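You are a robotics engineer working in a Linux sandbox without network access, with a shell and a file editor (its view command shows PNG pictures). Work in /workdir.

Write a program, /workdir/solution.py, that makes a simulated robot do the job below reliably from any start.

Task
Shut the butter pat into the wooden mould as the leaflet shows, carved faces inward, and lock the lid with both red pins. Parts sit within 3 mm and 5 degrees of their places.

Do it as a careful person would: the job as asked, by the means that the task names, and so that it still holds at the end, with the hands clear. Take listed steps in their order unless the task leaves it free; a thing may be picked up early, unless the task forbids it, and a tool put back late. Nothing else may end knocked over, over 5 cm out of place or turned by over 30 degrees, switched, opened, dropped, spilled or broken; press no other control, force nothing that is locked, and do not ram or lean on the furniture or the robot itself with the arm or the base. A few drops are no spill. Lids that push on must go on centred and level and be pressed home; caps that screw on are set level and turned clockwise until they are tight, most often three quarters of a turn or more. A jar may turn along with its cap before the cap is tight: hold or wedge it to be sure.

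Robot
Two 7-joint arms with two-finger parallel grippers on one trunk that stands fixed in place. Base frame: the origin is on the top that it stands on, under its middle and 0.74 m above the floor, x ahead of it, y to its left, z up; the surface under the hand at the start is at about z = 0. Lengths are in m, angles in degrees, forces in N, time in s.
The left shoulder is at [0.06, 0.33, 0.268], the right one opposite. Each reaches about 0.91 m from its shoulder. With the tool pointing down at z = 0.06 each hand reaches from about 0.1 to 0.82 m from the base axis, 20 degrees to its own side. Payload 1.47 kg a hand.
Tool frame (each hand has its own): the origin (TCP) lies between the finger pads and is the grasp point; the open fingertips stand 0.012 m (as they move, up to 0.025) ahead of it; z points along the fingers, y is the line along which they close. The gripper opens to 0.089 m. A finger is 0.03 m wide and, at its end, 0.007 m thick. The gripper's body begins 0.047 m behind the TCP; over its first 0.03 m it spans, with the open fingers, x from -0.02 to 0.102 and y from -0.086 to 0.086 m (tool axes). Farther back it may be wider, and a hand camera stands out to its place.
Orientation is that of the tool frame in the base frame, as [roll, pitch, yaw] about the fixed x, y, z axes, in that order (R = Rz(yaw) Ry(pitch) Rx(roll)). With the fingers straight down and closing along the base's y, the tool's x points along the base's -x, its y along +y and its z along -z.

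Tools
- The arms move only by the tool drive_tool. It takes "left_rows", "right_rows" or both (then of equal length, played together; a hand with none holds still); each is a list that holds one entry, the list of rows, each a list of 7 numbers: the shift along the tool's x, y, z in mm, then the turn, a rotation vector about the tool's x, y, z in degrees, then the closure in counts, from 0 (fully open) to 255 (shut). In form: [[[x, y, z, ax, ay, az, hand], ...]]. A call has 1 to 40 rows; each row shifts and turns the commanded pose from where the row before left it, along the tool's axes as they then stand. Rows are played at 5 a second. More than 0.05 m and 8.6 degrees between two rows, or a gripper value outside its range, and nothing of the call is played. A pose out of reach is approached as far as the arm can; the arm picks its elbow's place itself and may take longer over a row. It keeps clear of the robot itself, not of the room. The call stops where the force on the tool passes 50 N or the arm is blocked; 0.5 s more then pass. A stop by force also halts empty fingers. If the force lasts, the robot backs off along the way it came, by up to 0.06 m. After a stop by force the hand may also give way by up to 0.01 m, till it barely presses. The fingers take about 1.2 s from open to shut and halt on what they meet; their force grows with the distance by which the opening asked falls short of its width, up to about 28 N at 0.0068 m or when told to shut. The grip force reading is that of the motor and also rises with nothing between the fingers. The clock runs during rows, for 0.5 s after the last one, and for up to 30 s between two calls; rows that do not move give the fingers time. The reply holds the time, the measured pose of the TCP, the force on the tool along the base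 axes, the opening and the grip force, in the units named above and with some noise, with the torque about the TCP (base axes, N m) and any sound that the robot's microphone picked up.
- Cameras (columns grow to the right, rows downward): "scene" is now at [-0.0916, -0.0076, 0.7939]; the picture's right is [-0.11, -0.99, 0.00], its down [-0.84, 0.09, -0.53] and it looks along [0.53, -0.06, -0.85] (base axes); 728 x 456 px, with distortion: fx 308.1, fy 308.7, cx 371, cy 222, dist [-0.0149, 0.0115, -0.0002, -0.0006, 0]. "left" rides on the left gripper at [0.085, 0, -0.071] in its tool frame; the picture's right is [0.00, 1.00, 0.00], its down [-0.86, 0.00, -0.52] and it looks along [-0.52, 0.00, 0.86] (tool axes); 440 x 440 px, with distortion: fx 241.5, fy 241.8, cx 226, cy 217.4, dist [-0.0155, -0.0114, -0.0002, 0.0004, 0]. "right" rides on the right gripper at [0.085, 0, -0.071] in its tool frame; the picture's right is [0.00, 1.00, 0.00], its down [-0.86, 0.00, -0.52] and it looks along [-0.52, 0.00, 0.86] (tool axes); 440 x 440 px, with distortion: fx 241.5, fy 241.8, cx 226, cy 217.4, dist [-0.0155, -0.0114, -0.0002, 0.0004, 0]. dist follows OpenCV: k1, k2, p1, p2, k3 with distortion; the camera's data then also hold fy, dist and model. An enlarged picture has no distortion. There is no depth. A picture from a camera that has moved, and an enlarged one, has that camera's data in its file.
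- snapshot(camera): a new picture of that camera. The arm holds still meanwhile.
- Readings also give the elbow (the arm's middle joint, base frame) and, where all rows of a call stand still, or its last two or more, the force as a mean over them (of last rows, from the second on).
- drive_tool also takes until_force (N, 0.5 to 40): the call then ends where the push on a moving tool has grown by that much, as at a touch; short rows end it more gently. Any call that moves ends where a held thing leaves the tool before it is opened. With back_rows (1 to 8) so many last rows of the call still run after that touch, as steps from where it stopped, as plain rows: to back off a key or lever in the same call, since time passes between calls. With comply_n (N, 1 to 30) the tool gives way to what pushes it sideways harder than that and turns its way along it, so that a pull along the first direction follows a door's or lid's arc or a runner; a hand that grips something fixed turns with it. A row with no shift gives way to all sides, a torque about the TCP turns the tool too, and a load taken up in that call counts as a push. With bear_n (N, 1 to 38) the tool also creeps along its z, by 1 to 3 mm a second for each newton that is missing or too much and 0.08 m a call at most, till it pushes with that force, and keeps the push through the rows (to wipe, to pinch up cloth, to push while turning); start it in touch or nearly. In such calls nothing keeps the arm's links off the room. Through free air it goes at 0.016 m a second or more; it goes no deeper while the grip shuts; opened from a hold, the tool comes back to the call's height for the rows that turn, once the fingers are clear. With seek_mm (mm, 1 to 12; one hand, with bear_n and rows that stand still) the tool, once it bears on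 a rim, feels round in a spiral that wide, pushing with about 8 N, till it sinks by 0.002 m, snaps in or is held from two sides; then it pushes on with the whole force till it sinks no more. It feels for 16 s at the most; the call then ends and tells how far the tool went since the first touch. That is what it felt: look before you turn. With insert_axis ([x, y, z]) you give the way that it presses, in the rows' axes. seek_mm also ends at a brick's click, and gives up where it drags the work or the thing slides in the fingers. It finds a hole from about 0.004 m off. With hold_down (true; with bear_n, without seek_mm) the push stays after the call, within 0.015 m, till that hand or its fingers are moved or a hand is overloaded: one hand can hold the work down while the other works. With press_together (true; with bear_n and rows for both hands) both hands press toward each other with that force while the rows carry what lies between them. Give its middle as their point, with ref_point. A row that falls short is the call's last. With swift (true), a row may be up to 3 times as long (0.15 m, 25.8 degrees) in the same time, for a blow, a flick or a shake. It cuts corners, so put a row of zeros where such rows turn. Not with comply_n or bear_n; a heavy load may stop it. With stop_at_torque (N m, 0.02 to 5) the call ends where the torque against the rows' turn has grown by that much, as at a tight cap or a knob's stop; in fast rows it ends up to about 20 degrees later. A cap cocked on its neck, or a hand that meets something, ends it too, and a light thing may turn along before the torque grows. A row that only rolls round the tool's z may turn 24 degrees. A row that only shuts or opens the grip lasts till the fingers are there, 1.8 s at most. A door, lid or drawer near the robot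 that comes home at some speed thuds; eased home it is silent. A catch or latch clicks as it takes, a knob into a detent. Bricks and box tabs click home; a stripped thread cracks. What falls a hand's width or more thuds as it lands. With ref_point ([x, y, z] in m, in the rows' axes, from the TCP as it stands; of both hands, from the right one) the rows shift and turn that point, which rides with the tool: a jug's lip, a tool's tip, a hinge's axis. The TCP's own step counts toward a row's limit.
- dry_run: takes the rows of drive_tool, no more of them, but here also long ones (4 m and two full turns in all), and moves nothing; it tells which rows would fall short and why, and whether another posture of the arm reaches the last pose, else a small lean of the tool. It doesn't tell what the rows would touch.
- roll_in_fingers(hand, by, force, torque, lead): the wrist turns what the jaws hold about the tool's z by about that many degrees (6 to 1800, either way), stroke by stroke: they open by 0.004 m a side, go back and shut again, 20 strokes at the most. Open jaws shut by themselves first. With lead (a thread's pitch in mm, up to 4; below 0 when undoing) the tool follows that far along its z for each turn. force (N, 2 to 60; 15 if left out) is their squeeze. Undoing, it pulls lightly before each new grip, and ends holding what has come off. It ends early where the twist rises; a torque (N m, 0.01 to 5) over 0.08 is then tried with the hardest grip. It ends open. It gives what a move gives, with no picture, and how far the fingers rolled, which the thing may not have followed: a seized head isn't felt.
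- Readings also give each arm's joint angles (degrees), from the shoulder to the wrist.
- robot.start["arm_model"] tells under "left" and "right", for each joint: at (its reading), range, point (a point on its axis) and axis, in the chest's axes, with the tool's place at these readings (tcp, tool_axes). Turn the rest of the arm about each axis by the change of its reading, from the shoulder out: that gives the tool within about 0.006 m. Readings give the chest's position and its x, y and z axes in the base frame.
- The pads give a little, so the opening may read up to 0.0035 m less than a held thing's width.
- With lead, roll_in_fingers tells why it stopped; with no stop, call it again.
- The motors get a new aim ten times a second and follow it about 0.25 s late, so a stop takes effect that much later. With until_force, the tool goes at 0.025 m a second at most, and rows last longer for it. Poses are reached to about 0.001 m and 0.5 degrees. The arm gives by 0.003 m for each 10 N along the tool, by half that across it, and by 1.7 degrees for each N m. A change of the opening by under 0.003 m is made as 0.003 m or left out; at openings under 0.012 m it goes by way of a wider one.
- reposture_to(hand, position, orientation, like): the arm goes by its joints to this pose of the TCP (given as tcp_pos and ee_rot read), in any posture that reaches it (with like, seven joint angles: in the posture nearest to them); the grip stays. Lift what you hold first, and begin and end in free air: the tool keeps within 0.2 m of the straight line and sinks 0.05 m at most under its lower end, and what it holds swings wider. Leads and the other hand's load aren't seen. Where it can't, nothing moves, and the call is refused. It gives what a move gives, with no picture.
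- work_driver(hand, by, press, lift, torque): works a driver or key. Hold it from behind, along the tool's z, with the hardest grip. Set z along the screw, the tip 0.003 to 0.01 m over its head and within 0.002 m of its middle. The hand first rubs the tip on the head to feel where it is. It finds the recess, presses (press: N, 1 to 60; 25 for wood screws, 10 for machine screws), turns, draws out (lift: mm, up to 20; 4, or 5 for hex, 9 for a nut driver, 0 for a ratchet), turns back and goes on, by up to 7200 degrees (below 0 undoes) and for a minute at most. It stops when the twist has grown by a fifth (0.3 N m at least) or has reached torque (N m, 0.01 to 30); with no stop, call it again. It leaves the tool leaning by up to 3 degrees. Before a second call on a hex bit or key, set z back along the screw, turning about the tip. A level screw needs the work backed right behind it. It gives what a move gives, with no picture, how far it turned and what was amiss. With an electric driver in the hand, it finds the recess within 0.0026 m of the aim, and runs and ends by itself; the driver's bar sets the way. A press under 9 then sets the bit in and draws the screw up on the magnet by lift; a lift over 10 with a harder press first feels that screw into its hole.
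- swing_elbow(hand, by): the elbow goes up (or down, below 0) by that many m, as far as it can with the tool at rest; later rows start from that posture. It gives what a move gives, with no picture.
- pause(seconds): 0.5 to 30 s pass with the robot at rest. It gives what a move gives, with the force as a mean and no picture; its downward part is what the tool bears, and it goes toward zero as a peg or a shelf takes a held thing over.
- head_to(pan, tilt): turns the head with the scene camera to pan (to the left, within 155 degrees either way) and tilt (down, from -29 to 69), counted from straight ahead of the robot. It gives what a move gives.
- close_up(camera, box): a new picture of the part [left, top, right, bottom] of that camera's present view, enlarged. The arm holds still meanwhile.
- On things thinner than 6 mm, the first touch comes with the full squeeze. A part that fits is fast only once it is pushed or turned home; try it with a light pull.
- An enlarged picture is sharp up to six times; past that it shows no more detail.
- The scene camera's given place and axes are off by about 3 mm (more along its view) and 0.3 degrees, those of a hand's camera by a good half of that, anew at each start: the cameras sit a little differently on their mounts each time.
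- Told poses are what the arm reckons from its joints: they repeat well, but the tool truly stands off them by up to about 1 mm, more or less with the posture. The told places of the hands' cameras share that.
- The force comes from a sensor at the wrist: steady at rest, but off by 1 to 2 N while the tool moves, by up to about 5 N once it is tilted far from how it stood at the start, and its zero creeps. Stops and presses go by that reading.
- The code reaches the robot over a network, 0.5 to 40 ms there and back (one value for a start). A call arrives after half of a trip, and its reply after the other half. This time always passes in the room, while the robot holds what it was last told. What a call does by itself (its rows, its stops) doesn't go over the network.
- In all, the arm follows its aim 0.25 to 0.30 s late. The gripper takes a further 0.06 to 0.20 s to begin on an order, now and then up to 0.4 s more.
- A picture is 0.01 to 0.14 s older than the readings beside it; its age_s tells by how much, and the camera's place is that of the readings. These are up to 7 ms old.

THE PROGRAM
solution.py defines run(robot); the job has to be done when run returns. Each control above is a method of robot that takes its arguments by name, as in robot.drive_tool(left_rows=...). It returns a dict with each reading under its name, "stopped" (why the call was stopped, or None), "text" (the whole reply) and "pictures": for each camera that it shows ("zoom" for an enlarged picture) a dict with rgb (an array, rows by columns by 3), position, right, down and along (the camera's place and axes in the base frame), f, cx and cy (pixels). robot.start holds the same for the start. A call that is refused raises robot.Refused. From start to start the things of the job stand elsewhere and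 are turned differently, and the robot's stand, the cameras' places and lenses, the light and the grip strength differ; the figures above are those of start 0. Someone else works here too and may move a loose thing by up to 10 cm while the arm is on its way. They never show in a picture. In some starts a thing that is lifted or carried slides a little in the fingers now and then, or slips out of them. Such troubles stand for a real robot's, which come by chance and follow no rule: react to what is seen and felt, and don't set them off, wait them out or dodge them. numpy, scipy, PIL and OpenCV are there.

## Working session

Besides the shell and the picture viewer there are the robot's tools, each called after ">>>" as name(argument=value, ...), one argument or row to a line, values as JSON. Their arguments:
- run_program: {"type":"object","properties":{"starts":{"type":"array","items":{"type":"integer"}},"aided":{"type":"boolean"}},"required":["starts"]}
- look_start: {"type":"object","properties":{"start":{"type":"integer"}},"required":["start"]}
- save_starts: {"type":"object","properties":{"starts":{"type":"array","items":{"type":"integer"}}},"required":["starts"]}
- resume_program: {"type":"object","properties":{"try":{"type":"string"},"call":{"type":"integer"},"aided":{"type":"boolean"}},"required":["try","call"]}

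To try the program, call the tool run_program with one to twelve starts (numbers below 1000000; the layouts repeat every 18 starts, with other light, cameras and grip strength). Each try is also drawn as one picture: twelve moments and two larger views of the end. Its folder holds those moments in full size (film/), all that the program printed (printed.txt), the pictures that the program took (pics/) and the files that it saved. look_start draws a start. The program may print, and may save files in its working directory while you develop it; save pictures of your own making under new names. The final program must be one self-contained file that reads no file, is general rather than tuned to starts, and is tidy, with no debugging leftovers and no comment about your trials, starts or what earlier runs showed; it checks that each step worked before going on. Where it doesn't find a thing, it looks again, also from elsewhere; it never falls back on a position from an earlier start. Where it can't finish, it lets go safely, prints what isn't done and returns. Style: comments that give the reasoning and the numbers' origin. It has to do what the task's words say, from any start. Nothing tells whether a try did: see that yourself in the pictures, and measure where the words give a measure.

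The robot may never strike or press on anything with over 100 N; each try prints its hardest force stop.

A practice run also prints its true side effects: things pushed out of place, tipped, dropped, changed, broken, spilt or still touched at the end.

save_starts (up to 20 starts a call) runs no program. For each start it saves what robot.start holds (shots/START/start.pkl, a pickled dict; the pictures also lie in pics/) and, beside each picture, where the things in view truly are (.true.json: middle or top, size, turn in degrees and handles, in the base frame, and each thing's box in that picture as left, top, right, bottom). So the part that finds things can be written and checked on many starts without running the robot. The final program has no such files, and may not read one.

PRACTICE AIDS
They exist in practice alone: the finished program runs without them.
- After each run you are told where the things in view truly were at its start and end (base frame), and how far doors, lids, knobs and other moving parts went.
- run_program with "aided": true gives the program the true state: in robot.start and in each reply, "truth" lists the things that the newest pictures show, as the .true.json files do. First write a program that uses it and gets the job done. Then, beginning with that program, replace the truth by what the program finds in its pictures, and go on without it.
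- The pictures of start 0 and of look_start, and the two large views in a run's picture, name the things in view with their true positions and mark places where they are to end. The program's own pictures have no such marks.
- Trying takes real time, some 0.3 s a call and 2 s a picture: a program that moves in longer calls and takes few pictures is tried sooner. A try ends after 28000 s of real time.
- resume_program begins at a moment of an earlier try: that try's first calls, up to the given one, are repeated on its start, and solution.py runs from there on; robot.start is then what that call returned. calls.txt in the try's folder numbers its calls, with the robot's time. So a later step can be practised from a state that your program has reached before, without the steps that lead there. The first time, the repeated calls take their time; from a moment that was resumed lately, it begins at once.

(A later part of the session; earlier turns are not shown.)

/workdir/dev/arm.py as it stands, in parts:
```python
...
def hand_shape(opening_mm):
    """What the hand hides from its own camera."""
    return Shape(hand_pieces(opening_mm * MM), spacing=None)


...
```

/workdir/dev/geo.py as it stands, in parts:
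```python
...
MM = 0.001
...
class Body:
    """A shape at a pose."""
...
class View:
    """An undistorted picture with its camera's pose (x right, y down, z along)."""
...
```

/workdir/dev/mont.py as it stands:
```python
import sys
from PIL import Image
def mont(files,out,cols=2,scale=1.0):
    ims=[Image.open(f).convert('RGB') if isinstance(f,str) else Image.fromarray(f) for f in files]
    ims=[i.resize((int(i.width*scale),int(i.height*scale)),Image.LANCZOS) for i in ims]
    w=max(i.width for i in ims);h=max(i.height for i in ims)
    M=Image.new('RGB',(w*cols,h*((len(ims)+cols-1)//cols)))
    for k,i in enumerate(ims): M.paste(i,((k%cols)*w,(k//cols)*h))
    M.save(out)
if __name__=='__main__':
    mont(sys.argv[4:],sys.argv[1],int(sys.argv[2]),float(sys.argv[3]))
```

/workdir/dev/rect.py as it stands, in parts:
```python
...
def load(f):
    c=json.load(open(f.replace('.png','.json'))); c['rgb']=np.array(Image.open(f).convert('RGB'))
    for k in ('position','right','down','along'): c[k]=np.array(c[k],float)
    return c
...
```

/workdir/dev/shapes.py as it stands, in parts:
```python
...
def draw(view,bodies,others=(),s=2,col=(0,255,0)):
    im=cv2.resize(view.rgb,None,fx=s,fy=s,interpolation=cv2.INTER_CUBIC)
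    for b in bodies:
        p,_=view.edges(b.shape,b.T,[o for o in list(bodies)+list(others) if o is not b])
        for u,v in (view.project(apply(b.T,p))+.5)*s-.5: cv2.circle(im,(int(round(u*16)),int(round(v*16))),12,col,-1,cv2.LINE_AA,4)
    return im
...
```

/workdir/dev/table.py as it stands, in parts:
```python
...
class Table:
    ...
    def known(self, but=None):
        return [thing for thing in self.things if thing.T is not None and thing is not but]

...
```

>>> run_program(
  starts=[2,3,0],
)

```text
start 2: the program ran to its end; ended at 244 s after 190 calls; force stops 0; side effects: none; picture: runs/008_start2/film.png
truly, at the start (base frame, m): butter mould base middle [0.245, 0.144, 0.058], turned 6.0 degrees; tall carved side middle [0.411, 0.366, 0.044], turned -102.0 degrees; low carved side middle [0.353, 0.378, 0.04], turned -102.0 degrees; tall carved side middle [0.294, 0.391, 0.044], turned -102.0 degrees; low carved side middle [0.235, 0.403, 0.04], turned -102.0 degrees; butter pat middle [0.188, -0.134, 0.033], turned -70.0 degrees; mould lid middle [0.358, -0.283, 0.035], turned -107.0 degrees; locking pin middle [0.229, -0.192, 0.027], turned -90.0 degrees; locking pin middle [0.229, -0.257, 0.027], turned -90.0 degrees; butter mould leaflet middle [0.572, -0.184, 0.133], turned -91.0 degrees; slotted rack middle [0.323, 0.385, 0.011], turned -102.0 degrees; butter board middle [0.294, -0.171, 0.013], turned -90.0 degrees
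truly, at the end (base frame, m): butter mould base middle [0.245, 0.144, 0.058], turned 6.0 degrees; tall carved side middle [0.249, 0.105, 0.044], turned -174.0 degrees; low carved side middle [0.285, 0.148, 0.048], turned -84.0 degrees; tall carved side middle [0.241, 0.184, 0.044], turned 6.0 degrees; low carved side middle [0.204, 0.14, 0.048], turned 96.0 degrees; butter pat middle [0.189, -0.133, 0.033], turned -69.0 degrees; mould lid middle [0.358, -0.283, 0.035], turned -107.0 degrees; locking pin middle [0.229, -0.192, 0.027], turned -90.0 degrees; locking pin middle [0.229, -0.257, 0.027], turned -90.0 degrees; slotted rack middle [0.324, 0.384, 0.011], turned -102.0 degrees; butter board middle [0.294, -0.171, 0.013], turned -90.0 degrees
[190] Not done: the butter doesn't lie in the fingers as it did

start 3: the program ran to its end; ended at 161 s after 127 calls; force stops 0; side effects: mould low0 is still touched; picture: runs/008_start3/film.png
truly, at the start (base frame, m): butter mould base middle [0.284, 0.156, 0.058], turned -174.0 degrees; tall carved side middle [0.41, 0.401, 0.044], turned -106.0 degrees; low carved side middle [0.352, 0.418, 0.04], turned -106.0 degrees; tall carved side middle [0.294, 0.435, 0.044], turned -106.0 degrees; low carved side middle [0.237, 0.452, 0.04], turned -106.0 degrees; butter pat middle [0.184, -0.123, 0.03], turned 154.0 degrees; mould lid middle [0.388, -0.282, 0.035], turned 67.0 degrees; locking pin middle [0.238, -0.235, 0.027], turned -105.0 degrees; locking pin middle [0.222, -0.298, 0.027], turned -105.0 degrees; slotted rack middle [0.323, 0.427, 0.011], turned -106.0 degrees; butter board middle [0.306, -0.232, 0.013], turned -105.0 degrees; butter mould leaflet middle [0.613, -0.278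, 0.133], turned -85.0 degrees
truly, at the end (base frame, m): butter mould base middle [0.284, 0.156, 0.058], turned -174.0 degrees; tall carved side middle [0.288, 0.116, 0.044], turned -174.0 degrees; low carved side middle [0.245, 0.153, 0.077], turned 95.0 degrees; tall carved side middle [0.281, 0.196, 0.044], turned 6.0 degrees; low carved side middle [0.237, 0.452, 0.04], turned -106.0 degrees; butter pat middle [0.184, -0.123, 0.03], turned 154.0 degrees; mould lid middle [0.388, -0.282, 0.035], turned 67.0 degrees; locking pin middle [0.238, -0.235, 0.027], turned -105.0 degrees; locking pin middle [0.222, -0.298, 0.027], turned -105.0 degrees; slotted rack middle [0.324, 0.426, 0.011], turned -106.0 degrees; butter board middle [0.306, -0.232, 0.013], turned -105.0 degrees
[127] Not done: the low side caught on an edge

start 0: the program ran to its end; ended at 210 s after 174 calls; force stops 0; side effects: mould low1 is still touched; picture: runs/008_start0/film.png
truly, at the start (base frame, m): butter mould base middle [0.451, -0.088, 0.058], turned 64.0 degrees; tall carved side middle [0.163, 0.06, 0.044], turned 6.0 degrees; low carved side middle [0.169, 0.001, 0.04], turned 6.0 degrees; tall carved side middle [0.175, -0.059, 0.044], turned 6.0 degrees; low carved side middle [0.181, -0.119, 0.04], turned 6.0 degrees; butter pat middle [0.741, -0.209, 0.023], turned 172.0 degrees; mould lid middle [0.704, 0.033, 0.035], turned -161.0 degrees; locking pin middle [0.76, -0.09, 0.027], turned 0.0 degrees; locking pin middle [0.825, -0.09, 0.027], turned 0.0 degrees; slotted rack middle [0.172, -0.029, 0.011], turned 6.0 degrees
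truly, at the end (base frame, m): butter mould base middle [0.451, -0.088, 0.058], turned 64.0 degrees; tall carved side middle [0.487, -0.105, 0.044], turned -116.0 degrees; low carved side middle [0.468, -0.051, 0.048], turned -26.0 degrees; tall carved side middle [0.415, -0.07, 0.044], turned 64.0 degrees; low carved side middle [0.434, -0.124, 0.048], turned 154.0 degrees; butter pat middle [0.741, -0.209, 0.023], turned 172.0 degrees; mould lid middle [0.704, 0.033, 0.035], turned -161.0 degrees; locking pin middle [0.76, -0.09, 0.027], turned 0.0 degrees; locking pin middle [0.825, -0.09, 0.027], turned 0.0 degrees; slotted rack middle [0.171, -0.026, 0.011], turned 6.0 degrees; butter board middle [0.74, -0.025, 0.013], turned 0.0 degrees; jar board middle [0.15, -0.095, -0.185], turned 0.0 degrees; jar tray middle [0.77, -0.095, -0.185], turned 0.0 degrees; pink cake box middle [0.4, -0.105, -0.359], turned 0.0 degrees
truly, parts that move: pump thermos lid turns from 0 (shut) to 100 (open) degrees: 0 at the start, 0 to 0 on the way, 0 at the end; thermos pump button slides from 0 (shut) to 26 (open) mm: -0 at the start, -0 to -0 on the way, -0 at the end
[174] Not done: the low side didn't go in
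```

```bash
cd /workdir; cut -c1-170 runs/008_start2/log.txt | sed -n 1,135p
```

```text
[0 0s] == prepare
[1 1s]     drive l 3 (351.2,301.2,370.0 y179.9 t0.0) F[-0.3  0.   0. ] o88.8 g0.0  
[3 3s]     drive r 6 (460.5,-33.2,369.7 y179.9 t0.2) F[ 0.  -0.1  0.1] o88.8 g0.1  
[4 3s] == survey
[5 6s]     repos l 0 (346.4,759.0,569.6 y-52.5 t46.6) F[-0.1 -0.1  0.6] o88.8 g0.0  
[6 9s]     repos l 0 (242.7,887.4,378.8 y34.8 t13.9) F[ 0.2 -0.4  0.1] o88.8 g0.1  
[7 10s]     repos l 0 (187.7,849.7,369.8 y75.5 t4.1) F[-0.5  0.   0. ] o88.8 g0.0  
[8 13s]     repos r 0 (516.4,-505.9,465.3 y52.6 t10.9) F[-0.4  0.3 -0.7] o88.8 g0.2  
[9 15s]     repos r 0 (186.9,-850.4,369.5 y-75.7 t4.3) F[ 0.   0.2 -0.2] o88.8 g0.1  
[15 16s]       leaflet (570.1,-176.7,0.1 y-90.7 t0.1)  
[15 16s]       board (290.5,-170.0,0.9 y-89.4 t0.1)  
[15 16s]       rack (318.9,384.9,0.4 y-100.3 t0.2)  
[15 16s]       base (240.9,145.9,0.3 y5.8 t0.1)  
[15 16s]       tall side (289.8,392.6,10.6 y78.6 t0.3)  
[15 16s]       tall side (407.6,368.7,10.8 y78.7 t0.2)  
[15 16s]       low side (230.9,404.8,10.2 y-101.4 t0.2) unfaced 
[15 16s]       low side (348.4,380.6,10.7 y78.6 t0.2)  
[15 16s]       lid (355.6,-281.8,11.6 y73.0 t0.5)  
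[15 16s]       butter (184.5,-133.1,10.8 y0.0 t1.8)  
[15 16s]       pin (226.9,-256.0,26.9 y0.6 t0.1)  
[15 16s]       pin (225.6,-191.6,27.0 y1.2 t0.0)  
[15 16s] == do tall side
[15 16s] == pick tall side
[15 16s] == approach tall side
[15 16s] == find tall side
[16 30s]     drive l 1 (187.7,850.2,369.6 y75.3 t4.1) F[-0.4 -0.1  0.2] o30.0 g0.1  
[16 30s] == go left 
[17 31s]     repos r 0 (187.2,-850.1,369.6 y-75.5 t4.2) F[0. 0. 0.] o88.8 g0.1  
[18 33s]     repos l 0 (391.0,783.8,389.8 y8.4 t18.0) F[0.1 0.3 0. ] o30.0 g0.0  
[19 35s]     repos l 0 (531.8,859.7,403.8 y16.7 t45.1) F[-0.1  0.   0.3] o30.0 g0.0  
[20 36s]     repos l 0 (703.3,328.4,471.5 y-87.0 t64.3) F[-0.2 -0.1  0.8] o30.0 g0.1  
[21 38s]     repos l 0 (406.4,368.7,157.8 y-101.2 t0.5) F[ 0.1  0.2 -0.1] o30.0 g0.0  
[22 38s]   fit rack m0.58 s0.45 (318.9,384.8,-0.6 y-101.4 t0.2) [ 0.09  0.04 -0.99 -0.   -0.1  -1.14]
[22 38s]   fit rack m0.80 s0.45 (323.7,383.8,-1.6 y-101.5 t0.1) [-0.67 -1.41 -1.61 -0.09 -0.08  0.85]
[22 38s]   fit rack m0.39 s0.45 (326.8,401.3,-0.7 y-101.5 t0.1) [-0.43 -0.16 -0.72 -0.07  0.   -1.17]
[22 38s]   fit tall side m0.49 s0.94 (290.3,393.0,10.9 y75.2 t0.4) [ 0.45 -0.41  0.27  0.66  0.18 -3.4 ]
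[22 38s]   fit tall side m0.87 s0.92 (295.3,389.5,9.2 y78.9 t0.2) [ 0.75  0.73 -0.82 -0.2   0.    0.28]
[22 38s]   fit tall side m0.41 s0.92 (293.0,378.1,9.7 y78.6 t0.3) [-0.64  0.73 -0.3  -0.29  0.03 -0.03]
[22 38s]   fit tall side m0.54 s0.82 (291.0,394.0,0.5 y76.1 t1.0) [-0.34 -1.3   0.55 -0.96 -0.3  -2.46]
[22 38s]   fit tall side m0.46 s0.83 (287.8,385.3,-0.1 y78.7 t0.7) [ 0.66  0.19 -0.13 -0.73  0.03  0.13]
[22 38s]   fit tall side m0.39 s1.00 (406.4,366.8,10.9 y81.7 t0.3) [-2.11  0.82  0.08  0.01 -0.04  3.01]
[22 38s]   fit tall side m0.94 s1.00 (412.9,365.4,9.3 y78.4 t0.3) [ 0.93 -1.06 -0.74 -0.25  0.14 -0.31]
[22 38s]   fit tall side m0.76 s1.00 (410.4,353.7,9.8 y78.5 t0.3) [-0.82 -0.95 -0.23 -0.29  0.   -0.22]
[22 38s]   fit tall side m0.83 s0.72 (413.5,367.8,0.1 y78.3 t0.1) [-0.9  -0.01  0.11  0.13  0.04 -0.37]
[22 38s]   fit tall side m0.71 s0.72 (411.3,359.4,-0.1 y78.2 t0.4) [-1.32  0.03 -0.1   0.39  0.03 -0.43]
[22 38s]   fit low side m0.49 s0.98 (346.3,383.7,10.8 y78.3 t0.2) [ 2.67  2.66  0.07 -0.33  0.01 -0.29]
[22 38s]   fit low side m0.84 s0.83 (353.6,377.6,9.6 y78.6 t0.4) [-1.15  0.51 -0.35  0.39  0.09  0.08]
[22 38s]   fit low side m0.57 s0.64 (358.9,401.9,9.9 y78.9 t0.2) [ 1.38 -0.34 -0.09 -0.25 -0.03 -1.62]
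[22 38s]   fit low side m0.87 s0.77 (353.1,379.2,0.3 y78.4 t2.3) [ 1.12 -2.62  0.28 -2.26  0.04 -0.21]
[22 38s]   fit low side m0.80 s0.74 (352.6,384.5,-0.1 y78.2 t0.8) [-1.95 -0.6  -0.06 -0.76 -0.04 -0.32]
[23 38s]   fit tall side m0.86 s1.00 (412.4,365.7,9.0 y78.5 t0.2) [ 0.21  0.46 -0.29  0.21  0.01  0.09]
[24 40s]     drive l 2 (411.9,366.7,131.4 y-101.6 t0.2) F[-0.5  0.  -0.1] o30.0 g0.0  
[25 44s]     drive l 11 (413.0,365.1,76.0 y-101.6 t0.2) F[-0.4  0.   0.2] o30.0 g0.0  
[26 45s]     drive l 1 (412.9,365.3,75.8 y-101.6 t0.4) F[-1.1  0.7  0. ] o9.9 g28.6  
[26 45s] PRINT closed 9.9 28.6
[27 46s]     drive l 3 (412.7,366.7,91.8 y-101.6 t0.4) F[-0.2  0.2 -0.6] o9.9 g27.1  
[28 48s]     drive l 4 (412.3,365.8,166.7 y-101.6 t0.4) F[-0.4  0.2 -0.5] o9.9 g27.6  
[28 48s] == bring left tall side
[28 48s] == go left 
[29 48s]     repos r 0 (187.4,-849.9,369.6 y-75.5 t4.2) F[-0.3 -0.1  0.1] o88.8 g0.1  
[30 50s]     repos l 0 (536.6,303.4,427.2 y-124.6 t40.2) F[-0.4 -0.2 -0.5] o9.9 g27.7  
[31 52s]     repos l 0 (246.2,106.9,208.0 y-174.1 t0.2) F[-0.2  0.  -0.4] o9.9 g27.2  
[31 52s] == sight left tall side False
[32 52s]   fit base m0.85 s0.75 (243.4,143.8,-0.3 y5.7 t0.1) [ 2.22 -2.38 -0.63 -0.06 -0.21 -0.08]
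[32 52s]   fit tall side m0.91 s0.64 (247.4,106.6,141.0 y6.0 t0.4) [ 1.29 -0.15  0.38  0.08 -0.46  0.15]
[32 52s] == fit_in left tall side 
[33 54s]     drive l 1 (246.2,104.7,206.6 y-174.6 t0.2) F[-0.1  0.  -0.4] o9.9 g27.9  
[34 59s]     drive l 6 (246.1,104.3,97.1 y-174.6 t0.2) F[-0.3 -0.2 -0.5] o9.9 g28.3  
[35 60s]     drive l 1 (246.2,104.5,94.5 y-174.6 t0.2) F[-0.3  0.  -0.4] o9.9 g28.0  
[35 60s] == sight left tall side True
[36 60s]   fit base m0.93 s0.58 (245.2,144.4,-1.5 y5.8 t0.2) [ 1.89  0.43 -1.26 -0.09  0.05  0.1 ]
[38 60s]   fit base m0.93 s0.21 (245.2,144.5,-1.8 y5.9 t0.1) [ 0.02  0.15 -0.26  0.03  0.    0.03]
[38 60s]   fit tall side m0.94 s0.37 (247.7,104.3,27.1 y5.5 t0.5) [ 0.35  0.04 -0.42 -0.01 -0.13 -0.04]
[39 61s]     drive l 1 (248.1,104.2,91.5 y-174.1 t0.6) F[-0.4  0.1 -0.2] o9.9 g28.0  
[40 61s]     drive l 1 (248.1,105.1,88.5 y-174.1 t0.6) F[-0.4 -0.2 -0.4] o9.9 g28.3  
[41 62s]     drive l 1 (248.0,105.1,86.5 y-174.1 t0.6) F[-0.4  0.1 -0.4] o9.9 g28.4  
[42 63s]     drive l 1 (248.3,104.8,83.4 y-174.6 t0.6) F[-0.3  0.1 -0.5] o9.9 g28.2  
[43 64s]     drive l 1 (248.1,104.6,81.3 y-174.0 t0.6) F[-0.1  0.3 -0.5] o9.9 g27.9  
[44 65s]     drive l 1 (248.1,104.9,79.0 y-174.1 t0.6) F[-0.1  0.  -0.4] o9.9 g27.2  
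[44 65s] PRINT gate 0.008 stopped False left 3.3 force [-0.1  0.  -0.4]
[45 66s]     drive l 1 (248.0,104.7,76.2 y-174.1 t0.6) F[-0.2  0.1  0.2] o9.9 g27.9 stopped in row 1 (left hand): the force on the tool changed by as much as was asked; t
[45 66s] TEXT clock: 65.6 | left_tcp_pos: [0.248, 0.1047, 0.0762] | left_ee_rot: [-179.9, -0.6, -174.1] | left_wrist_force: [-0.2, 0.1, 0.2] | left_wrist_torque: [0.02, -
[45 66s] PRINT end stopped True left 0.5 short 0.0 force [-0.2  0.1  0.2]
[46 67s]     drive l 1 (248.1,104.7,76.1 y-174.1 t0.6) F[-0.2  0.  -0.1] o30.0 g0.0  
[47 68s]     drive l 4 (247.7,105.0,95.5 y-174.1 t0.6) F[-0.7  0.   0. ] o30.0 g0.0  
[48 69s]     drive l 3 (247.4,105.3,156.4 y-174.1 t0.5) F[-0.5  0.  -0.1] o30.0 g0.0  
[48 69s] == check left tall side 
[50 69s]   fit base m0.96 s0.63 (245.0,144.5,-1.8 y5.9 t0.1) [-0.19  0.03 -0.01  0.01  0.04 -0.01]
[50 69s]   fit base m0.95 s0.46 (245.1,144.5,-1.8 y5.9 t0.1) [ 0.03 -0.01  0.03  0.01 -0.02  0.  ]
[50 69s]   fit tall side m0.92 s0.98 (249.2,104.7,8.6 y6.2 t0.1) [ 0.09 -0.08  0.35  0.07 -0.05  0.29]
[50 69s] PRINT check tall side match 0.92 err [ 0.09 -0.08  0.35  0.07 -0.05  0.29]
[50 69s] == do tall side
[50 69s] == pick tall side
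[50 69s] == approach tall side
[50 69s] == find tall side
[51 72s]     drive r 1 (187.6,-849.8,369.5 y-75.5 t4.2) F[-0.1 -0.2  0.2] o30.0 g0.0  
[51 72s] == go right 
[52 73s]     repos l 0 (457.5,74.8,412.9 y-131.5 t36.5) F[-0.5  0.1  0.3] o30.0 g0.0  
[53 75s]     repos l 0 (546.2,315.7,274.4 y-23.7 t11.9) F[-0.3  0.1 -0.1] o30.0 g0.1  
[54 78s]     repos l 0 (528.5,742.0,494.4 y12.1 t31.1) F[-0.2  0.3  0.2] o30.0 g0.1  
[55 80s]     repos l 0 (188.9,850.5,370.5 y75.3 t4.3) F[-0.5  0.1 -0.1] o30.0 g0.0  
[56 83s]     repos r 0 (650.8,-280.1,525.4 y11.7 t35.4) F[-0.6  1.1 -0.4] o30.0 g0.1  
[57 86s]     repos r 0 (288.7,353.8,151.1 y79.0 t20.2) F[ 0.5 -0.2  0.3] o30.0 g0.0  
[58 86s]   fit rack m0.91 s0.72 (323.2,384.1,-2.0 y-101.9 t0.2) [-0.17 -0.45 -0.34 -0.09 -0.03 -0.46]
[58 86s]   fit tall side m0.97 s1.00 (294.2,390.6,8.4 y78.1 t0.1) [ 0.88  1.25 -0.73  0.06 -0.02 -0.74]
[58 86s]   fit low side m0.41 s0.97 (232.3,404.8,10.0 y-97.2 t0.8) [-0.34  1.4  -0.19  0.72  0.02  4.18]
[58 86s]   fit low side m0.59 s1.00 (227.2,405.6,10.0 y-102.0 t0.4) [ 1.07  0.53  0.02  0.36 -0.03 -0.63]
[58 86s]   fit low side m0.55 s1.00 (229.0,413.9,10.0 y-102.0 t0.4) [ 0.83  0.3   0.02  0.41 -0.03 -0.64]
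[58 86s]   fit low side m0.60 s0.77 (221.6,402.5,0.3 y-102.0 t0.6) [ 2.42 -0.81  0.26 -0.58  0.02 -0.63]
[58 86s]   fit low side m0.65 s0.77 (232.0,400.3,0.1 y-102.1 t0.3) [ 0.23  1.16  0.06  0.27  0.01 -0.71]
[58 86s]   fit low side m0.47 s0.73 (353.1,377.7,0.2 y78.9 t2.3) [-1.47 -0.26 -0.06 -0.09  0.02  0.52]
[58 86s]   fit low side m0.83 s0.85 (352.3,378.1,9.2 y78.3 t0.1) [-1.2   0.59 -0.76 -0.03 -0.1  -0.09]
[58 86s]   fit low side m0.64 s0.71 (343.9,372.7,9.9 y78.1 t2.6) [ 2.13 -2.34 -0.13 -2.58  0.03  1.78]
[58 86s]   fit low side m0.76 s0.74 (353.9,375.5,0.6 y78.2 t0.6) [ 0.13  1.28  0.57  0.62 -0.01 -0.17]
[58 86s]   fit low side m0.71 s0.61 (351.3,357.8,0.2 y78.2 t0.3) [-1.25 -0.44  0.18 -0.29 -0.01 -0.15]
[59 86s]   fit tall side m0.88 s1.00 (294.0,390.4,7.6 y78.1 t0.1) [-0.2   0.21 -0.8   0.09  0.01 -0.04]
[60 88s]     drive r 2 (288.0,363.8,125.5 y78.2 t20.1) F[ 0.7 -0.1  0.1] o30.0 g0.1  
[61 91s]     drive r 11 (291.9,382.7,74.3 y78.2 t20.1) F[ 0.5 -0.2 -0.1] o30.0 g0.0  
[62 93s]     drive r 1 (291.9,382.5,73.9 y78.2 t20.1) F[ 0.6 -0.2  0.3] o9.9 g28.5  
[62 93s] PRINT closed 9.9 28.5
[63 94s]     drive r 3 (291.7,382.3,89.1 y78.2 t20.1) F[ 0.4 -0.2 -0.3] o9.9 g28.0  
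[64 95s]     drive r 4 (292.5,381.7,163.4 y78.2 t20.0) F[ 0.4  0.1 -0.8] o9.9 g28.2  
[64 95s] == bring right tall side
[64 95s] == go right 
[65 97s]     repos l 0 (187.5,850.5,368.9 y75.4 t4.3) F[-0.3  0.1  0.1] o30.0 g0.1  
[66 99s]     repos r 0 (498.8,253.2,546.5 y144.7 t49.4) F[ 0.6  0.3 -0.6] o9.9 g28.8  
[67 101s]     repos r 0 (248.9,185.2,203.5 y-174.0 t20.0) F[ 0.5 -0.8  0.1] o9.9 g28.4  
[67 101s] == sight right tall side False
[68 101s]   fit base m0.84 s0.40 (243.6,144.2,-1.7 y5.4 t0.2) [-1.47 -0.19  0.04  0.06  0.17 -0.45]
[68 101s]   fit tall side m0.92 s0.48 (242.0,184.4,137.7 y-174.0 t0.9) [-1.35 -0.01  0.09  0.07  0.9  -0.02]
[68 101s] == fit_in right tall side 
[69 102s]     drive r 1 (248.6,185.2,203.6 y-174.5 t21.0) F[ 0.4 -0.9  0.2] o9.9 g27.9  
[70 107s]     drive r 6 (247.7,184.7,93.8 y-174.5 t20.9) F[ 0.5 -0.8  0.1] o9.9 g27.8  
[71 108s]     drive r 1 (247.6,184.6,92.6 y-174.5 t20.9) F[ 0.4 -0.9  0.2] o9.9 g28.0  
[71 108s] == sight right tall side True
```

View /workdir/runs/008_start2/film.png

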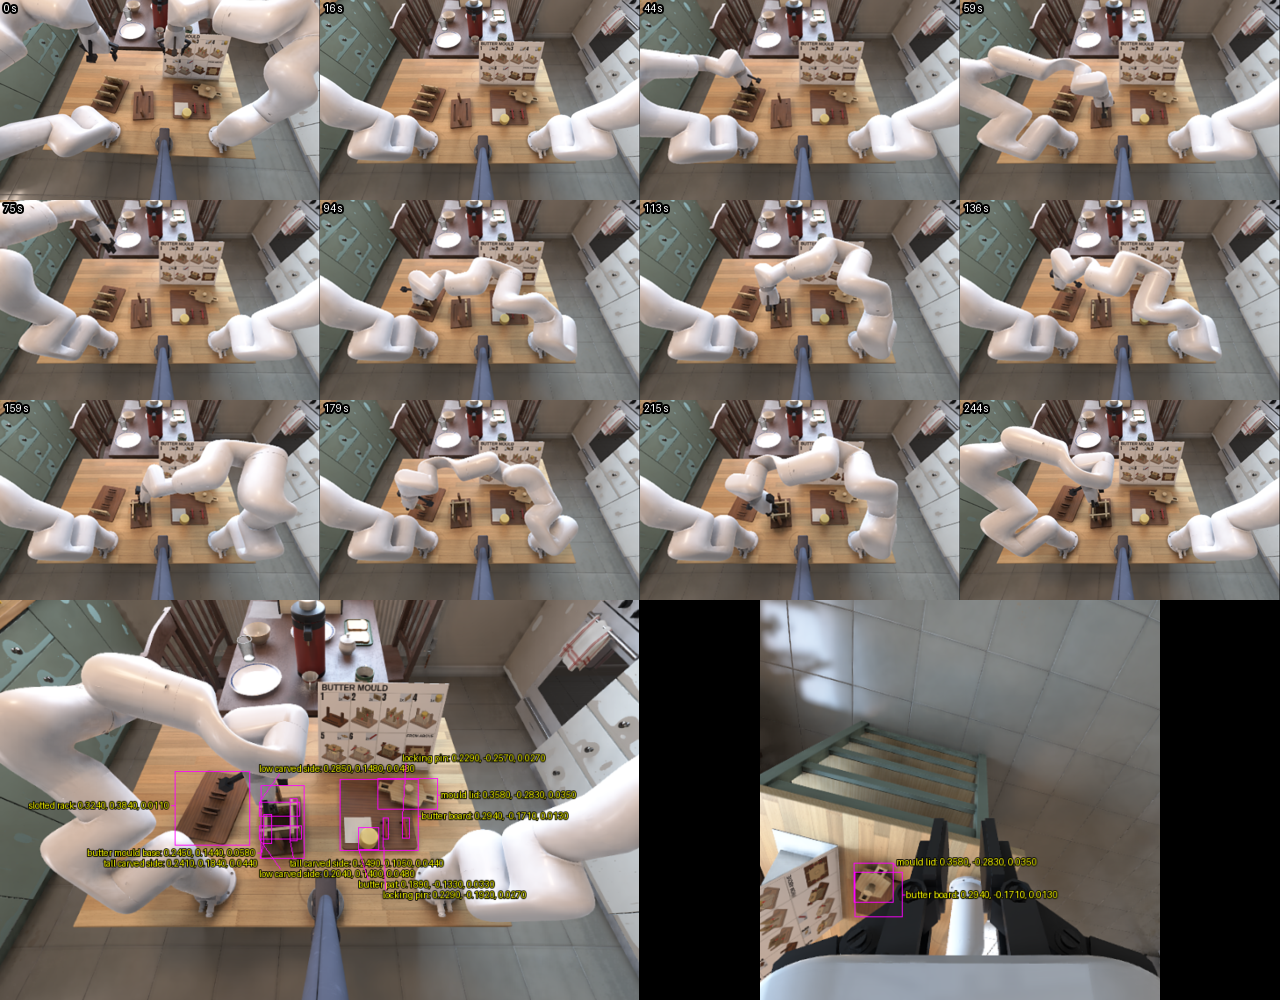

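```bash
cd /workdir; grep -v -e '== go' -e '== find' -e TEXT runs/008_start2/log.txt | cut -c1-150 | sed -n '/^\[17[5-9] /,$p'; echo; grep PRINT runs/008_start2/log.txt; echo;  grep -v -e '== go' -e '== find' -e TEXT runs/008_start3/log.txt | cut -c1-170 | tail -42
```

```text
[175 218s]     repos r 0 (562.3,-313.1,437.3 y9.3 t16.2) F[-0.4  0.2 -0.1] o18.3 g0.0  
[176 221s]     repos r 0 (187.6,-849.5,369.6 y-75.2 t4.0) F[ 0.1 -0.1  0.7] o18.3 g0.0  
[177 224s]     repos l 0 (579.0,335.2,372.0 y7.9 t11.5) F[-0.6 -0.2 -0.3] o78.0 g0.1  
[178 227s]     repos l 0 (186.8,-133.7,147.8 y-60.0 t1.9) F[-0.5  0.3  0. ] o78.0 g0.1  
[179 227s]   fit board m0.74 s0.46 (293.8,-172.7,1.0 y-90.3 t0.1) [ 2.71  3.26  0.17  0.04 -0.1  -0.83]
[179 227s]   fit board m0.86 s0.44 (295.6,-171.1,-1.0 y-89.4 t0.1) [-0.85 -0.89 -0.99  0.04 -0.04  0.09]
[179 227s]   fit board m0.59 s0.45 (304.7,-171.5,-0.3 y-89.6 t0.1) [-0.44  0.16 -0.25 -0.02 -0.1  -0.15]
[179 227s]   fit butter m0.73 s1.00 (190.2,-133.8,6.5 y0.1 t4.1) [ 5.86 -0.72 -4.12 -2.41 -5.36  0.02]
[179 227s]   fit butter m0.90 s1.00 (190.1,-133.9,9.2 y0.0 t0.9) [-0.4   1.21 -0.8   0.85  0.26  0.  ]
[179 227s]   fit butter m0.20 s1.00 (194.8,-116.8,12.1 y0.0 t1.4) [ 0.25  0.27  2.07 -1.4   0.21 -0.  ]
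[179 227s]   fit butter m0.96 s1.00 (190.0,-133.7,8.6 y0.0 t0.9) [ 1.5  -2.64  8.55  0.84  0.32 -0.  ]
[179 227s]   fit butter m0.18 s0.74 (186.9,-154.4,0.1 y0.0 t1.6) [ 0.43 -1.34  0.12  1.58 -0.42 -0.  ]
[179 227s]   fit pin m0.87 s1.00 (228.0,-191.6,26.7 y0.7 t0.0) [ 2.4  -0.01 -0.32 -0.    0.   -0.55]
[180 227s]   fit butter m0.97 s1.00 (190.0,-133.9,8.9 y0.0 t0.2) [-0.   -0.12  0.34 -0.66 -0.37  0.  ]
[181 229s]     drive l 2 (189.8,-134.3,121.3 y-59.9 t0.3) F[-0.7  0.  -0.4] o78.0 g0.0  
[182 232s]     drive l 11 (190.3,-134.2,66.2 y-59.9 t0.3) F[-0.5 -0.1 -0.2] o78.0 g0.1  
[183 233s]     drive l 1 (190.2,-134.3,66.3 y-59.9 t0.3) F[-0.8 -0.1  0.2] o55.2 g0.6  
[183 233s] PRINT closed 55.2 0.6
[184 234s]     drive l 3 (190.3,-134.4,81.9 y-59.9 t0.3) F[-0.3  0.3 -0.2] o55.2 g0.1  
[185 236s]     drive l 4 (190.0,-134.6,155.9 y-59.9 t0.3) F[-0.4  0.1 -0.2] o55.2 g0.0  
[185 236s] == bring left butter
[186 238s]     repos r 0 (187.4,-849.9,369.5 y-75.1 t4.0) F[0.1 0.1 0.3] o18.3 g0.0  
[187 241s]     repos l 0 (271.6,-18.4,169.5 y34.3 t38.9) F[-0.7  0.4 -0.1] o55.2 g0.0  
[188 243s]     repos l 0 (261.2,129.0,324.6 y56.0 t35.9) F[-0.7 -0.1 -0.2] o55.2 g0.0  
[189 244s]     repos l 0 (244.0,144.9,195.4 y95.5 t0.6) F[-0.9  0.2  0.3] o55.2 g0.0  
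[189 244s] == sight left butter False
[190 244s]   fit base m0.84 s0.65 (245.4,144.6,-1.2 y5.9 t0.2) [0.63 0.95 0.49 0.21 0.3  0.46]
[190 244s]   fit butter m0.31 s0.81 (244.5,143.6,138.9 y95.5 t1.3) [-0.97  0.05  0.67 -0.07 -1.64  0.  ]
[190 244s] TROUBLE in sight the butter doesn't lie in the fingers as it did
[190 244s] TROUBLE in bring the butter doesn't lie in the fingers as it did
[190 244s] TROUBLE in do the butter doesn't lie in the fingers as it did
[190 244s] PRINT Not done: the butter doesn't lie in the fingers as it did
[190 244s] real time 622.5574719905853 cpu 30.563728319

[26 45s] PRINT closed 9.9 28.6
[44 65s] PRINT gate 0.008 stopped False left 3.3 force [-0.1  0.  -0.4]
[45 66s] PRINT end stopped True left 0.5 short 0.0 force [-0.2  0.1  0.2]
[50 69s] PRINT check tall side match 0.92 err [ 0.09 -0.08  0.35  0.07 -0.05  0.29]
[62 93s] PRINT closed 9.9 28.5
[80 113s] PRINT gate 0.008 stopped False left 3.2 force [ 0.3 -0.6  0. ]
[81 114s] PRINT end stopped False left 0.0 short 0.0 force [-0.1 -1.1  2.8]
[86 118s] PRINT check tall side match 0.91 err [-0.49  0.33  0.01  0.04  0.28 -0.15]
[96 133s] PRINT closed 9.9 27.6
[113 148s] PRINT gate 0.06 stopped False left 54.8 force [ 0.5 -0.3  0. ]
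[123 155s] PRINT gate 0.029 stopped False left 24.4 force [ 0.6 -0.5  0.2]
[124 156s] PRINT end stopped False left 3.0 short 0.003 force [ 0.4 -0.6  0.1]
[129 160s] PRINT check low side match 0.94 err [-0.06 -0.56 -0.02 -0.05 -0.19 -0.05]
[139 176s] PRINT closed 9.9 28.2
[157 194s] PRINT gate 0.06 stopped False left 55.9 force [-0.3  0.1 -0.2]
[167 200s] PRINT gate 0.029 stopped False left 24.7 force [-0.2  0.4 -0.4]
[168 202s] PRINT end stopped False left 1.4 short 0.0 force [-0.7  0.8  3.9]
[173 206s] PRINT check low side match 0.95 err [ 0.66 -0.77  0.14 -0.07 -0.01 -0.07]
[183 233s] PRINT closed 55.2 0.6
[190 244s] PRINT Not done: the butter doesn't lie in the fingers as it did

[99 133s]     drive l 2 (363.8,455.4,126.7 y73.5 t22.2) F[-0.2  0.1 -0.2] o30.0 g0.1  
[100 136s]     drive l 11 (358.7,435.9,75.2 y73.5 t22.1) F[-0.4  0.  -0.2] o30.0 g0.1  
[101 137s]     drive l 1 (358.7,436.0,75.0 y73.5 t22.1) F[-0.4  0.  -0.3] o10.1 g28.1  
[101 137s] PRINT closed 10.1 28.1
[102 139s]     drive l 3 (358.4,436.0,90.3 y73.5 t22.1) F[-0.1  0.3 -0.7] o10.1 g27.6  
[103 140s]     drive l 4 (358.2,435.6,165.4 y73.5 t22.1) F[ 0.1  0.1 -0.7] o10.1 g27.9  
[103 140s] == bring left low side
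[104 142s]     repos r 0 (187.8,-849.8,370.2 y-75.4 t4.0) F[ 0.2  0.2 -0.1] o88.7 g0.0  
[105 144s]     repos l 0 (513.4,294.1,466.9 y-18.4 t30.9) F[-0.5  0.9 -0.5] o10.1 g28.2  
[106 146s]     repos l 0 (247.9,135.4,206.1 y-84.4 t22.0) F[ 0.1  0.  -0.1] o10.1 g28.3  
[106 146s] == sight left low side False
[107 146s]   fit base m0.83 s0.68 (285.0,156.0,-1.9 y5.7 t0.4) [ 1.1  -1.04 -0.38 -0.1  -0.07 -0.04]
[107 146s]   fit low side m0.65 s0.65 (245.4,156.2,138.4 y-83.7 t1.4) [-3.83  0.32 -1.13  0.04  1.32  0.51]
[107 146s] == fit_in left low side 
[108 148s]     drive l 1 (248.2,132.8,207.0 y-85.1 t20.7) F[ 0.3 -0.4 -0.1] o10.1 g27.8  
[109 150s]     drive l 3 (248.0,133.1,156.6 y-85.0 t20.7) F[ 0.5 -0.1 -0.1] o10.1 g27.6  
[110 151s]     drive l 1 (247.9,133.1,154.2 y-85.0 t20.7) F[ 0.2  0.  -0.1] o10.1 g28.2  
[110 151s] == sight left low side True
[111 151s]   fit base m0.81 s0.64 (285.3,156.3,-1.7 y5.7 t0.3) [ 0.38  0.29  0.13  0.07 -0.02  0.02]
[113 151s]   fit base m0.79 s0.25 (285.3,156.3,-1.7 y5.7 t0.3) [-0.03 -0.02 -0.02 -0.02 -0.    0.  ]
[113 151s]   fit low side m0.75 s0.44 (246.1,154.3,83.6 y-84.4 t0.3) [-1.82 -0.11 -2.44 -0.24 -0.17  0.06]
[114 152s]     drive l 1 (247.9,130.8,154.5 y-85.0 t20.7) F[ 0.1 -0.2 -0.1] o10.1 g28.2  
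[115 153s]     drive l 1 (247.8,130.9,151.8 y-85.0 t20.7) F[ 0.3 -0.2 -0.2] o10.1 g27.9  
[116 154s]     drive l 1 (247.9,131.2,149.3 y-85.0 t20.7) F[ 0.1 -0.2  0. ] o10.1 g27.7  
[117 155s]     drive l 1 (248.0,130.9,147.1 y-85.0 t21.1) F[ 0.1 -0.1 -0.4] o10.1 g28.0  
[118 155s]     drive l 1 (247.9,130.7,144.7 y-85.0 t21.2) F[ 0.1  0.  -0.3] o10.1 g27.8  
[119 156s]     drive l 1 (248.1,130.8,142.7 y-84.5 t20.6) F[ 0.2 -0.2  0. ] o10.1 g27.8  
[119 156s] PRINT gate 0.06 stopped False left 55.6 force [ 0.2 -0.2  0. ]
[120 157s]     drive l 4 (248.0,130.7,125.5 y-85.0 t20.7) F[ 0.4 -0.1 -0.2] o10.1 g28.0  
[120 157s] == sight left low side True
[121 157s]   fit base m0.81 s0.61 (285.2,156.3,-1.6 y5.7 t0.3) [-0.14  0.03  0.11  0.03 -0.   -0.01]
[123 157s]   fit base m0.81 s0.24 (285.1,156.3,-1.5 y5.7 t0.3) [-0.04  0.02  0.09  0.07 -0.01 -0.01]
[123 157s]   fit low side m0.67 s0.43 (245.7,152.3,55.1 y-84.4 t0.4) [-0.48 -0.35  0.17  0.07  0.4  -0.01]
[124 158s]     drive l 1 (248.0,130.8,123.1 y-85.0 t20.7) F[ 0.3 -0.3 -0.3] o10.1 g28.4  
[125 159s]     drive l 1 (247.9,130.9,121.0 y-85.0 t20.7) F[ 0.4 -0.3 -0.1] o10.1 g27.5  
[126 160s]     drive l 1 (247.9,130.7,118.8 y-85.0 t20.7) F[ 0.  -0.3  0.1] o10.1 g28.1  
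[127 161s]     drive l 1 (247.7,130.6,118.7 y-84.9 t20.7) F[-0.1 -0.3 -0.2] o10.1 g27.9 stopped in row 1 (left hand): the force on the tool changed by as much as was aske
[127 161s] PRINT gate 0.029 stopped True left 31.6 force [-0.1 -0.3 -0.2]
[127 161s] TROUBLE in fit_in the low side caught on an edge
[127 161s] TROUBLE in do the low side caught on an edge
[127 161s] PRINT Not done: the low side caught on an edge
[127 161s] real time 404.6101222038269 cpu 19.924365072
```

```bash
cd /workdir; grep PRINT runs/008_start3/log.txt runs/008_start0/log.txt | cut -c1-150; grep -v -e '== go' -e '== find' -e TEXT runs/008_start0/log.txt | cut -c1-170 | tail -28; sed -n '/unfaced/,/== go/p' runs/008_start0/log.txt | head -30; grep TEXT runs/008_start0/log.txt | tail -1
```

```text
runs/008_start3/log.txt:[25 42s] PRINT closed 10.1 27.8
runs/008_start3/log.txt:[43 61s] PRINT gate 0.008 stopped False left 3.2 force [ 0.1  0.2 -0.5]
runs/008_start3/log.txt:[44 62s] PRINT end stopped True left 0.2 short 0.0 force [-0.4 -0.1  0.5]
runs/008_start3/log.txt:[49 66s] PRINT check tall side match 0.91 err [-0.39 -0.17  0.32  0.12  0.12  0.09]
runs/008_start3/log.txt:[58 79s] PRINT closed 10.1 27.4
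runs/008_start3/log.txt:[76 99s] PRINT gate 0.008 stopped False left 3.5 force [ 0.   0.1 -0.6]
runs/008_start3/log.txt:[77 100s] PRINT end stopped True left 0.2 short 0.0 force [-0.1  0.1  0.4]
runs/008_start3/log.txt:[82 103s] PRINT check tall side match 0.91 err [-0.53  0.2   0.12 -0.16  0.07  0.06]
runs/008_start3/log.txt:[101 137s] PRINT closed 10.1 28.1
runs/008_start3/log.txt:[119 156s] PRINT gate 0.06 stopped False left 55.6 force [ 0.2 -0.2  0. ]
runs/008_start3/log.txt:[127 161s] PRINT gate 0.029 stopped True left 31.6 force [-0.1 -0.3 -0.2]
runs/008_start3/log.txt:[127 161s] PRINT Not done: the low side caught on an edge
runs/008_start0/log.txt:[33 54s] PRINT closed 9.9 27.8
runs/008_start0/log.txt:[51 71s] PRINT gate 0.008 stopped False left 2.9 force [ 0.2  0.  -0.5]
runs/008_start0/log.txt:[52 72s] PRINT end stopped True left -0.1 short 0.0 force [ 0.1 -0.2 -0.2]
runs/008_start0/log.txt:[57 76s] PRINT check tall side match 0.93 err [-0.12 -0.25 -0.38  0.06 -0.32 -0.31]
runs/008_start0/log.txt:[69 100s] PRINT closed 9.9 27.7
runs/008_start0/log.txt:[87 118s] PRINT gate 0.008 stopped False left 3.6 force [ 0.1 -0.2  0.1]
runs/008_start0/log.txt:[88 119s] PRINT end stopped True left 0.9 short 0.0 force [-0.3 -0.2  0.7]
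runs/008_start0/log.txt:[93 123s] PRINT check tall side match 0.89 err [-0.93  0.16  1.64  0.07  0.62 -0.27]
runs/008_start0/log.txt:[101 136s] PRINT closed 9.9 27.5
runs/008_start0/log.txt:[119 154s] PRINT gate 0.06 stopped False left 54.9 force [ 0.2  0.  -0.2]
runs/008_start0/log.txt:[129 161s] PRINT gate 0.029 stopped False left 24.1 force [-0.4  0.  -0.3]
runs/008_start0/log.txt:[130 162s] PRINT end stopped False left 6.0 short 0.006 force [ 0.1  0.  -0.1]
runs/008_start0/log.txt:[135 166s] PRINT check low side match 0.89 err [ 0.33 -0.26  0.79  0.07  0.24 -0.29]
runs/008_start0/log.txt:[145 184s] PRINT closed 9.9 28.0
runs/008_start0/log.txt:[163 202s] PRINT gate 0.06 stopped False left 55.4 force [ 1.1 -0.3 -1.4]
runs/008_start0/log.txt:[173 208s] PRINT gate 0.029 stopped False left 24.0 force [ 1.3  0.  -1.6]
runs/008_start0/log.txt:[174 210s] PRINT end stopped True left 3.5 short 0.0 force [ 1.  -0.3 -0.9]
runs/008_start0/log.txt:[174 210s] PRINT Not done: the low side didn't go in
[155 197s]   fit base m0.96 s0.58 (450.9,-88.0,-1.1 y64.0 t0.1) [ 0.19 -0.23  0.33 -0.1  -0.01 -0.  ]
[157 197s]   fit base m0.93 s0.26 (450.9,-88.0,-1.1 y64.0 t0.0) [ 0.02  0.02 -0.04  0.04 -0.03  0.04]
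[157 197s]   fit low side m0.94 s0.44 (432.7,-123.6,86.4 y-26.0 t0.3) [-0.09 -0.02 -0.05 -0.06 -0.03  0.02]
[158 198s]     drive l 1 (416.2,-115.2,152.4 y153.9 t24.7) F[ 0.9 -0.2 -1.5] o9.9 g27.6  
[159 199s]     drive l 1 (416.3,-115.3,150.1 y153.9 t24.7) F[ 0.7 -0.3 -1.4] o9.9 g27.7  
[160 200s]     drive l 1 (416.6,-115.2,147.5 y154.0 t24.7) F[ 1.  -0.3 -1.8] o9.9 g27.6  
[161 201s]     drive l 1 (417.0,-115.6,145.0 y153.9 t24.7) F[ 1.1 -0.2 -1.5] o9.9 g27.9  
[162 201s]     drive l 1 (416.5,-115.9,142.7 y154.2 t24.5) F[ 1.  -0.1 -1.4] o9.9 g27.9  
[163 202s]     drive l 1 (417.0,-115.3,140.6 y154.0 t24.7) F[ 1.1 -0.3 -1.4] o9.9 g27.6  
[163 202s] PRINT gate 0.06 stopped False left 55.4 force [ 1.1 -0.3 -1.4]
[164 203s]     drive l 4 (416.4,-115.1,124.1 y153.9 t24.7) F[ 0.6  0.  -1.3] o9.9 g28.3  
[164 203s] == sight left low side True
[165 203s]   fit base m0.88 s0.47 (451.1,-88.0,-1.1 y64.0 t0.1) [ 0.08 -0.2  -0.01 -0.1  -0.02 -0.03]
[167 203s]   fit base m0.89 s0.20 (451.1,-87.9,-1.1 y64.0 t0.1) [ 0.04 -0.01 -0.    0.02  0.02 -0.02]
[167 203s]   fit low side m0.94 s0.44 (433.4,-123.4,55.8 y-26.1 t0.2) [ 0.24 -0.05  0.08 -0.03  0.04 -0.06]
[168 204s]     drive l 1 (416.6,-115.2,121.4 y153.9 t24.7) F[ 1.1 -0.2 -1.6] o9.9 g28.3  
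[169 205s]     drive l 1 (416.5,-115.2,119.3 y153.9 t24.7) F[ 0.9 -0.4 -1.9] o9.9 g28.2  
[170 206s]     drive l 1 (416.4,-115.3,116.6 y153.9 t24.7) F[ 0.9 -0.4 -1.7] o9.9 g28.2  
[171 207s]     drive l 1 (416.8,-114.5,113.8 y154.2 t24.8) F[ 1.1  0.3 -1.8] o9.9 g28.1  
[172 207s]     drive l 1 (416.8,-116.0,113.1 y153.9 t24.6) F[1.4 0.6 0.2] o9.9 g28.3  
[173 208s]     drive l 1 (416.5,-114.5,109.1 y154.1 t24.8) F[ 1.3  0.  -1.6] o9.9 g28.1  
[173 208s] PRINT gate 0.029 stopped False left 24.0 force [ 1.3  0.  -1.6]
[174 210s]     drive l 6 (417.2,-115.4,88.5 y154.1 t25.0) F[ 1.  -0.3 -0.9] o9.9 g27.3 stopped in row 6 (left hand): the force on the tool changed by as much as was asked
[174 210s] PRINT end stopped True left 3.5 short 0.0 force [ 1.  -0.3 -0.9]
[174 210s] TROUBLE in fit_in the low side didn't go in
[174 210s] TROUBLE in do the low side didn't go in
[174 210s] PRINT Not done: the low side didn't go in
[174 210s] real time 565.2617244720459 cpu 23.782491465
[16 16s]       tall side (166.0,59.7,10.7 y5.6 t1.9) unfaced 
[16 16s]       tall side (171.6,-3.5,10.7 y5.4 t1.0) unfaced 
[16 16s]       low side (183.0,-123.0,10.9 y5.4 t0.5) unfaced 
[16 16s]       low side (180.8,-63.1,10.9 y5.3 t0.1) unfaced 
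[16 16s]       lid (709.8,27.5,12.5 y18.7 t0.6)  
[16 16s]       butter (735.2,-212.4,11.7 y-0.0 t1.0)  
[16 16s]       pin (833.5,-97.0,27.0 y90.3 t0.0)  
[16 16s]       pin (770.5,-96.0,27.1 y84.8 t0.1)  
[16 16s] == do tall side
[16 16s] == pick tall side
[16 16s] == approach tall side
[16 16s] == find tall side
[16 16s] == read_faces tall side
[16 16s] == inspect   
[16 16s] == go left 
[21 35s]       tall side (176.0,-57.7,8.9 y5.5 t0.2) unfaced 
[21 35s]       low side (167.3,1.6,8.7 y-174.3 t0.1)  
[21 35s]       low side (178.5,-117.6,8.8 y5.7 t0.4) unfaced 
[21 35s]       lid (709.8,27.5,12.5 y18.7 t0.6)  
[21 35s]       butter (735.2,-212.4,11.7 y-0.0 t1.0)  
[21 35s]       pin (833.5,-97.0,27.0 y90.3 t0.0)  
[21 35s]       pin (770.5,-96.0,27.1 y84.8 t0.1)  
[21 35s] == read_faces tall side
[21 35s] == inspect   
[21 35s] == go left 
[174 210s] TEXT clock: 210.2 | left_tcp_pos: [0.4172, -0.1154, 0.0885] | left_ee_rot: [-179.7, 25.0, 154.1] | left_wrist_force: [1.0, -0.3, -0.9] | left_wrist_torque: [-0.01, 0.02, -0.01] | left_opening: 0.0099 | left_finger_force: 27.3 | left_joint angles: [80.8, 22.6, -28.3, 125.4, -7.3, 12.7, -142.8] | left_elbow: [0.109, 0.181, 0.5209] | right_tcp_pos: [0.1879, -0.8499, 0.3705] | right_ee_rot: [-176.2, 1.7, -75.4] | right_wrist_fo
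```

```bash
cd /workdir; cat runs/008_start0/pics/167_zoom.json; ls runs/008_start0/pics | tail -8; cat > dev/ev.py <<'EOF'
import sys,glob,pickle,json,time; sys.path.insert(0,'/workdir/dev')
from job import *
from mont import mont
from shapes import draw
from PIL import Image
np.set_printoptions(precision=2,suppress=True,linewidth=170)
class Run:
    def __init__(s,name):
        s.dir=glob.glob(f'/workdir/runs/{name}')[0];s.log=pickle.load(open(s.dir+'/log.pkl','rb'));s.ev=s.log['events']
    def pic(s,n,cam='*'):
        f=sorted(glob.glob(f'{s.dir}/pics/{n:03d}_{cam}.png'))[-1];d=json.load(open(f[:-3]+'json'));d['rgb']=np.array(Image.open(f).convert('RGB'));return d
    def view(s,nv,state):
        n,name=nv;a=state['arms'][name=='right']
        return View(s.pic(n),a['correction'],[Body(hand_shape(round(a['opening']/MM)),a['T'])])
    def table(s,state):
        tb=Table()
        for t,d in zip(tb.things,state['things']): vars(t).update(d)
        return tb
    def event(s,n,kind,k=-1):
        e=[e for e in s.ev if e['n']==n and e['state']['things'][e['i']]['kind'].startswith(kind)][k]
        tb=s.table(e['state']);return e,tb,tb.things[e['i']],[s.view(v,e['state']) for v in e['views']]
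if __name__=='__main__':
    ims=[]
    for spec in sys.argv[1:]:
        name,n,kind=spec.split(':');e,tb,th,views=Run(name).event(int(n),kind)
        ims+=[draw(v,[Body(th.shape,e['T'])],tb.known(th),1.5) for v in views]
    mont(ims,'/workdir/pics/a.png',min(3,len(ims)),1 if len(ims)<3 else .8)
EOF
python3 dev/ev.py 008_start0:167:low 008_start3:123:low
```

```text
{"position": [0.3326, -0.097, 0.1842], "right": [0.1017, -0.9947, 0.0093], "down": [-0.6004, -0.0539, 0.798], "along": [-0.7933, -0.0868, -0.6027], "f": 652.8, "cx": 226.9, "cy": 324.4, "age_s": 0.024}183_zoom.json
183_zoom.png
192_zoom.json
192_zoom.png
193_zoom.json
193_zoom.png
194_zoom.json
194_zoom.pngTraceback (most recent call last):
  File "/workdir/dev/ev.py", line 25, in <module>
    name,n,kind=spec.split(':');e,tb,th,views=Run(name).event(int(n),kind)
                                              ~~~~~~~~~~~~~~~^^^^^^^^^^^^^
  File "/workdir/dev/ev.py", line 21, in event
    tb=s.table(e['state']);return e,tb,tb.things[e['i']],[s.view(v,e['state']) for v in e['views']]
                                                          ~~~~~~^^^^^^^^^^^^^^
  File "/workdir/dev/ev.py", line 14, in view
    return View(s.pic(n),a['correction'],[Body(hand_shape(round(a['opening']/MM)),a['T'])])
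                ~~~~~^^^
  File "/workdir/dev/ev.py", line 11, in pic
    f=sorted(glob.glob(f'{s.dir}/pics/{n:03d}_{cam}.png'))[-1];d=json.load(open(f[:-3]+'json'));d['rgb']=np.array(Image.open(f).convert('RGB'));return d
      ~~~~~~~~~~~~~~~~~~~~~~~~~~~~~~~~~~~~~~~~~~~~~~~~~~~~^^^^
IndexError: list index out of range
```

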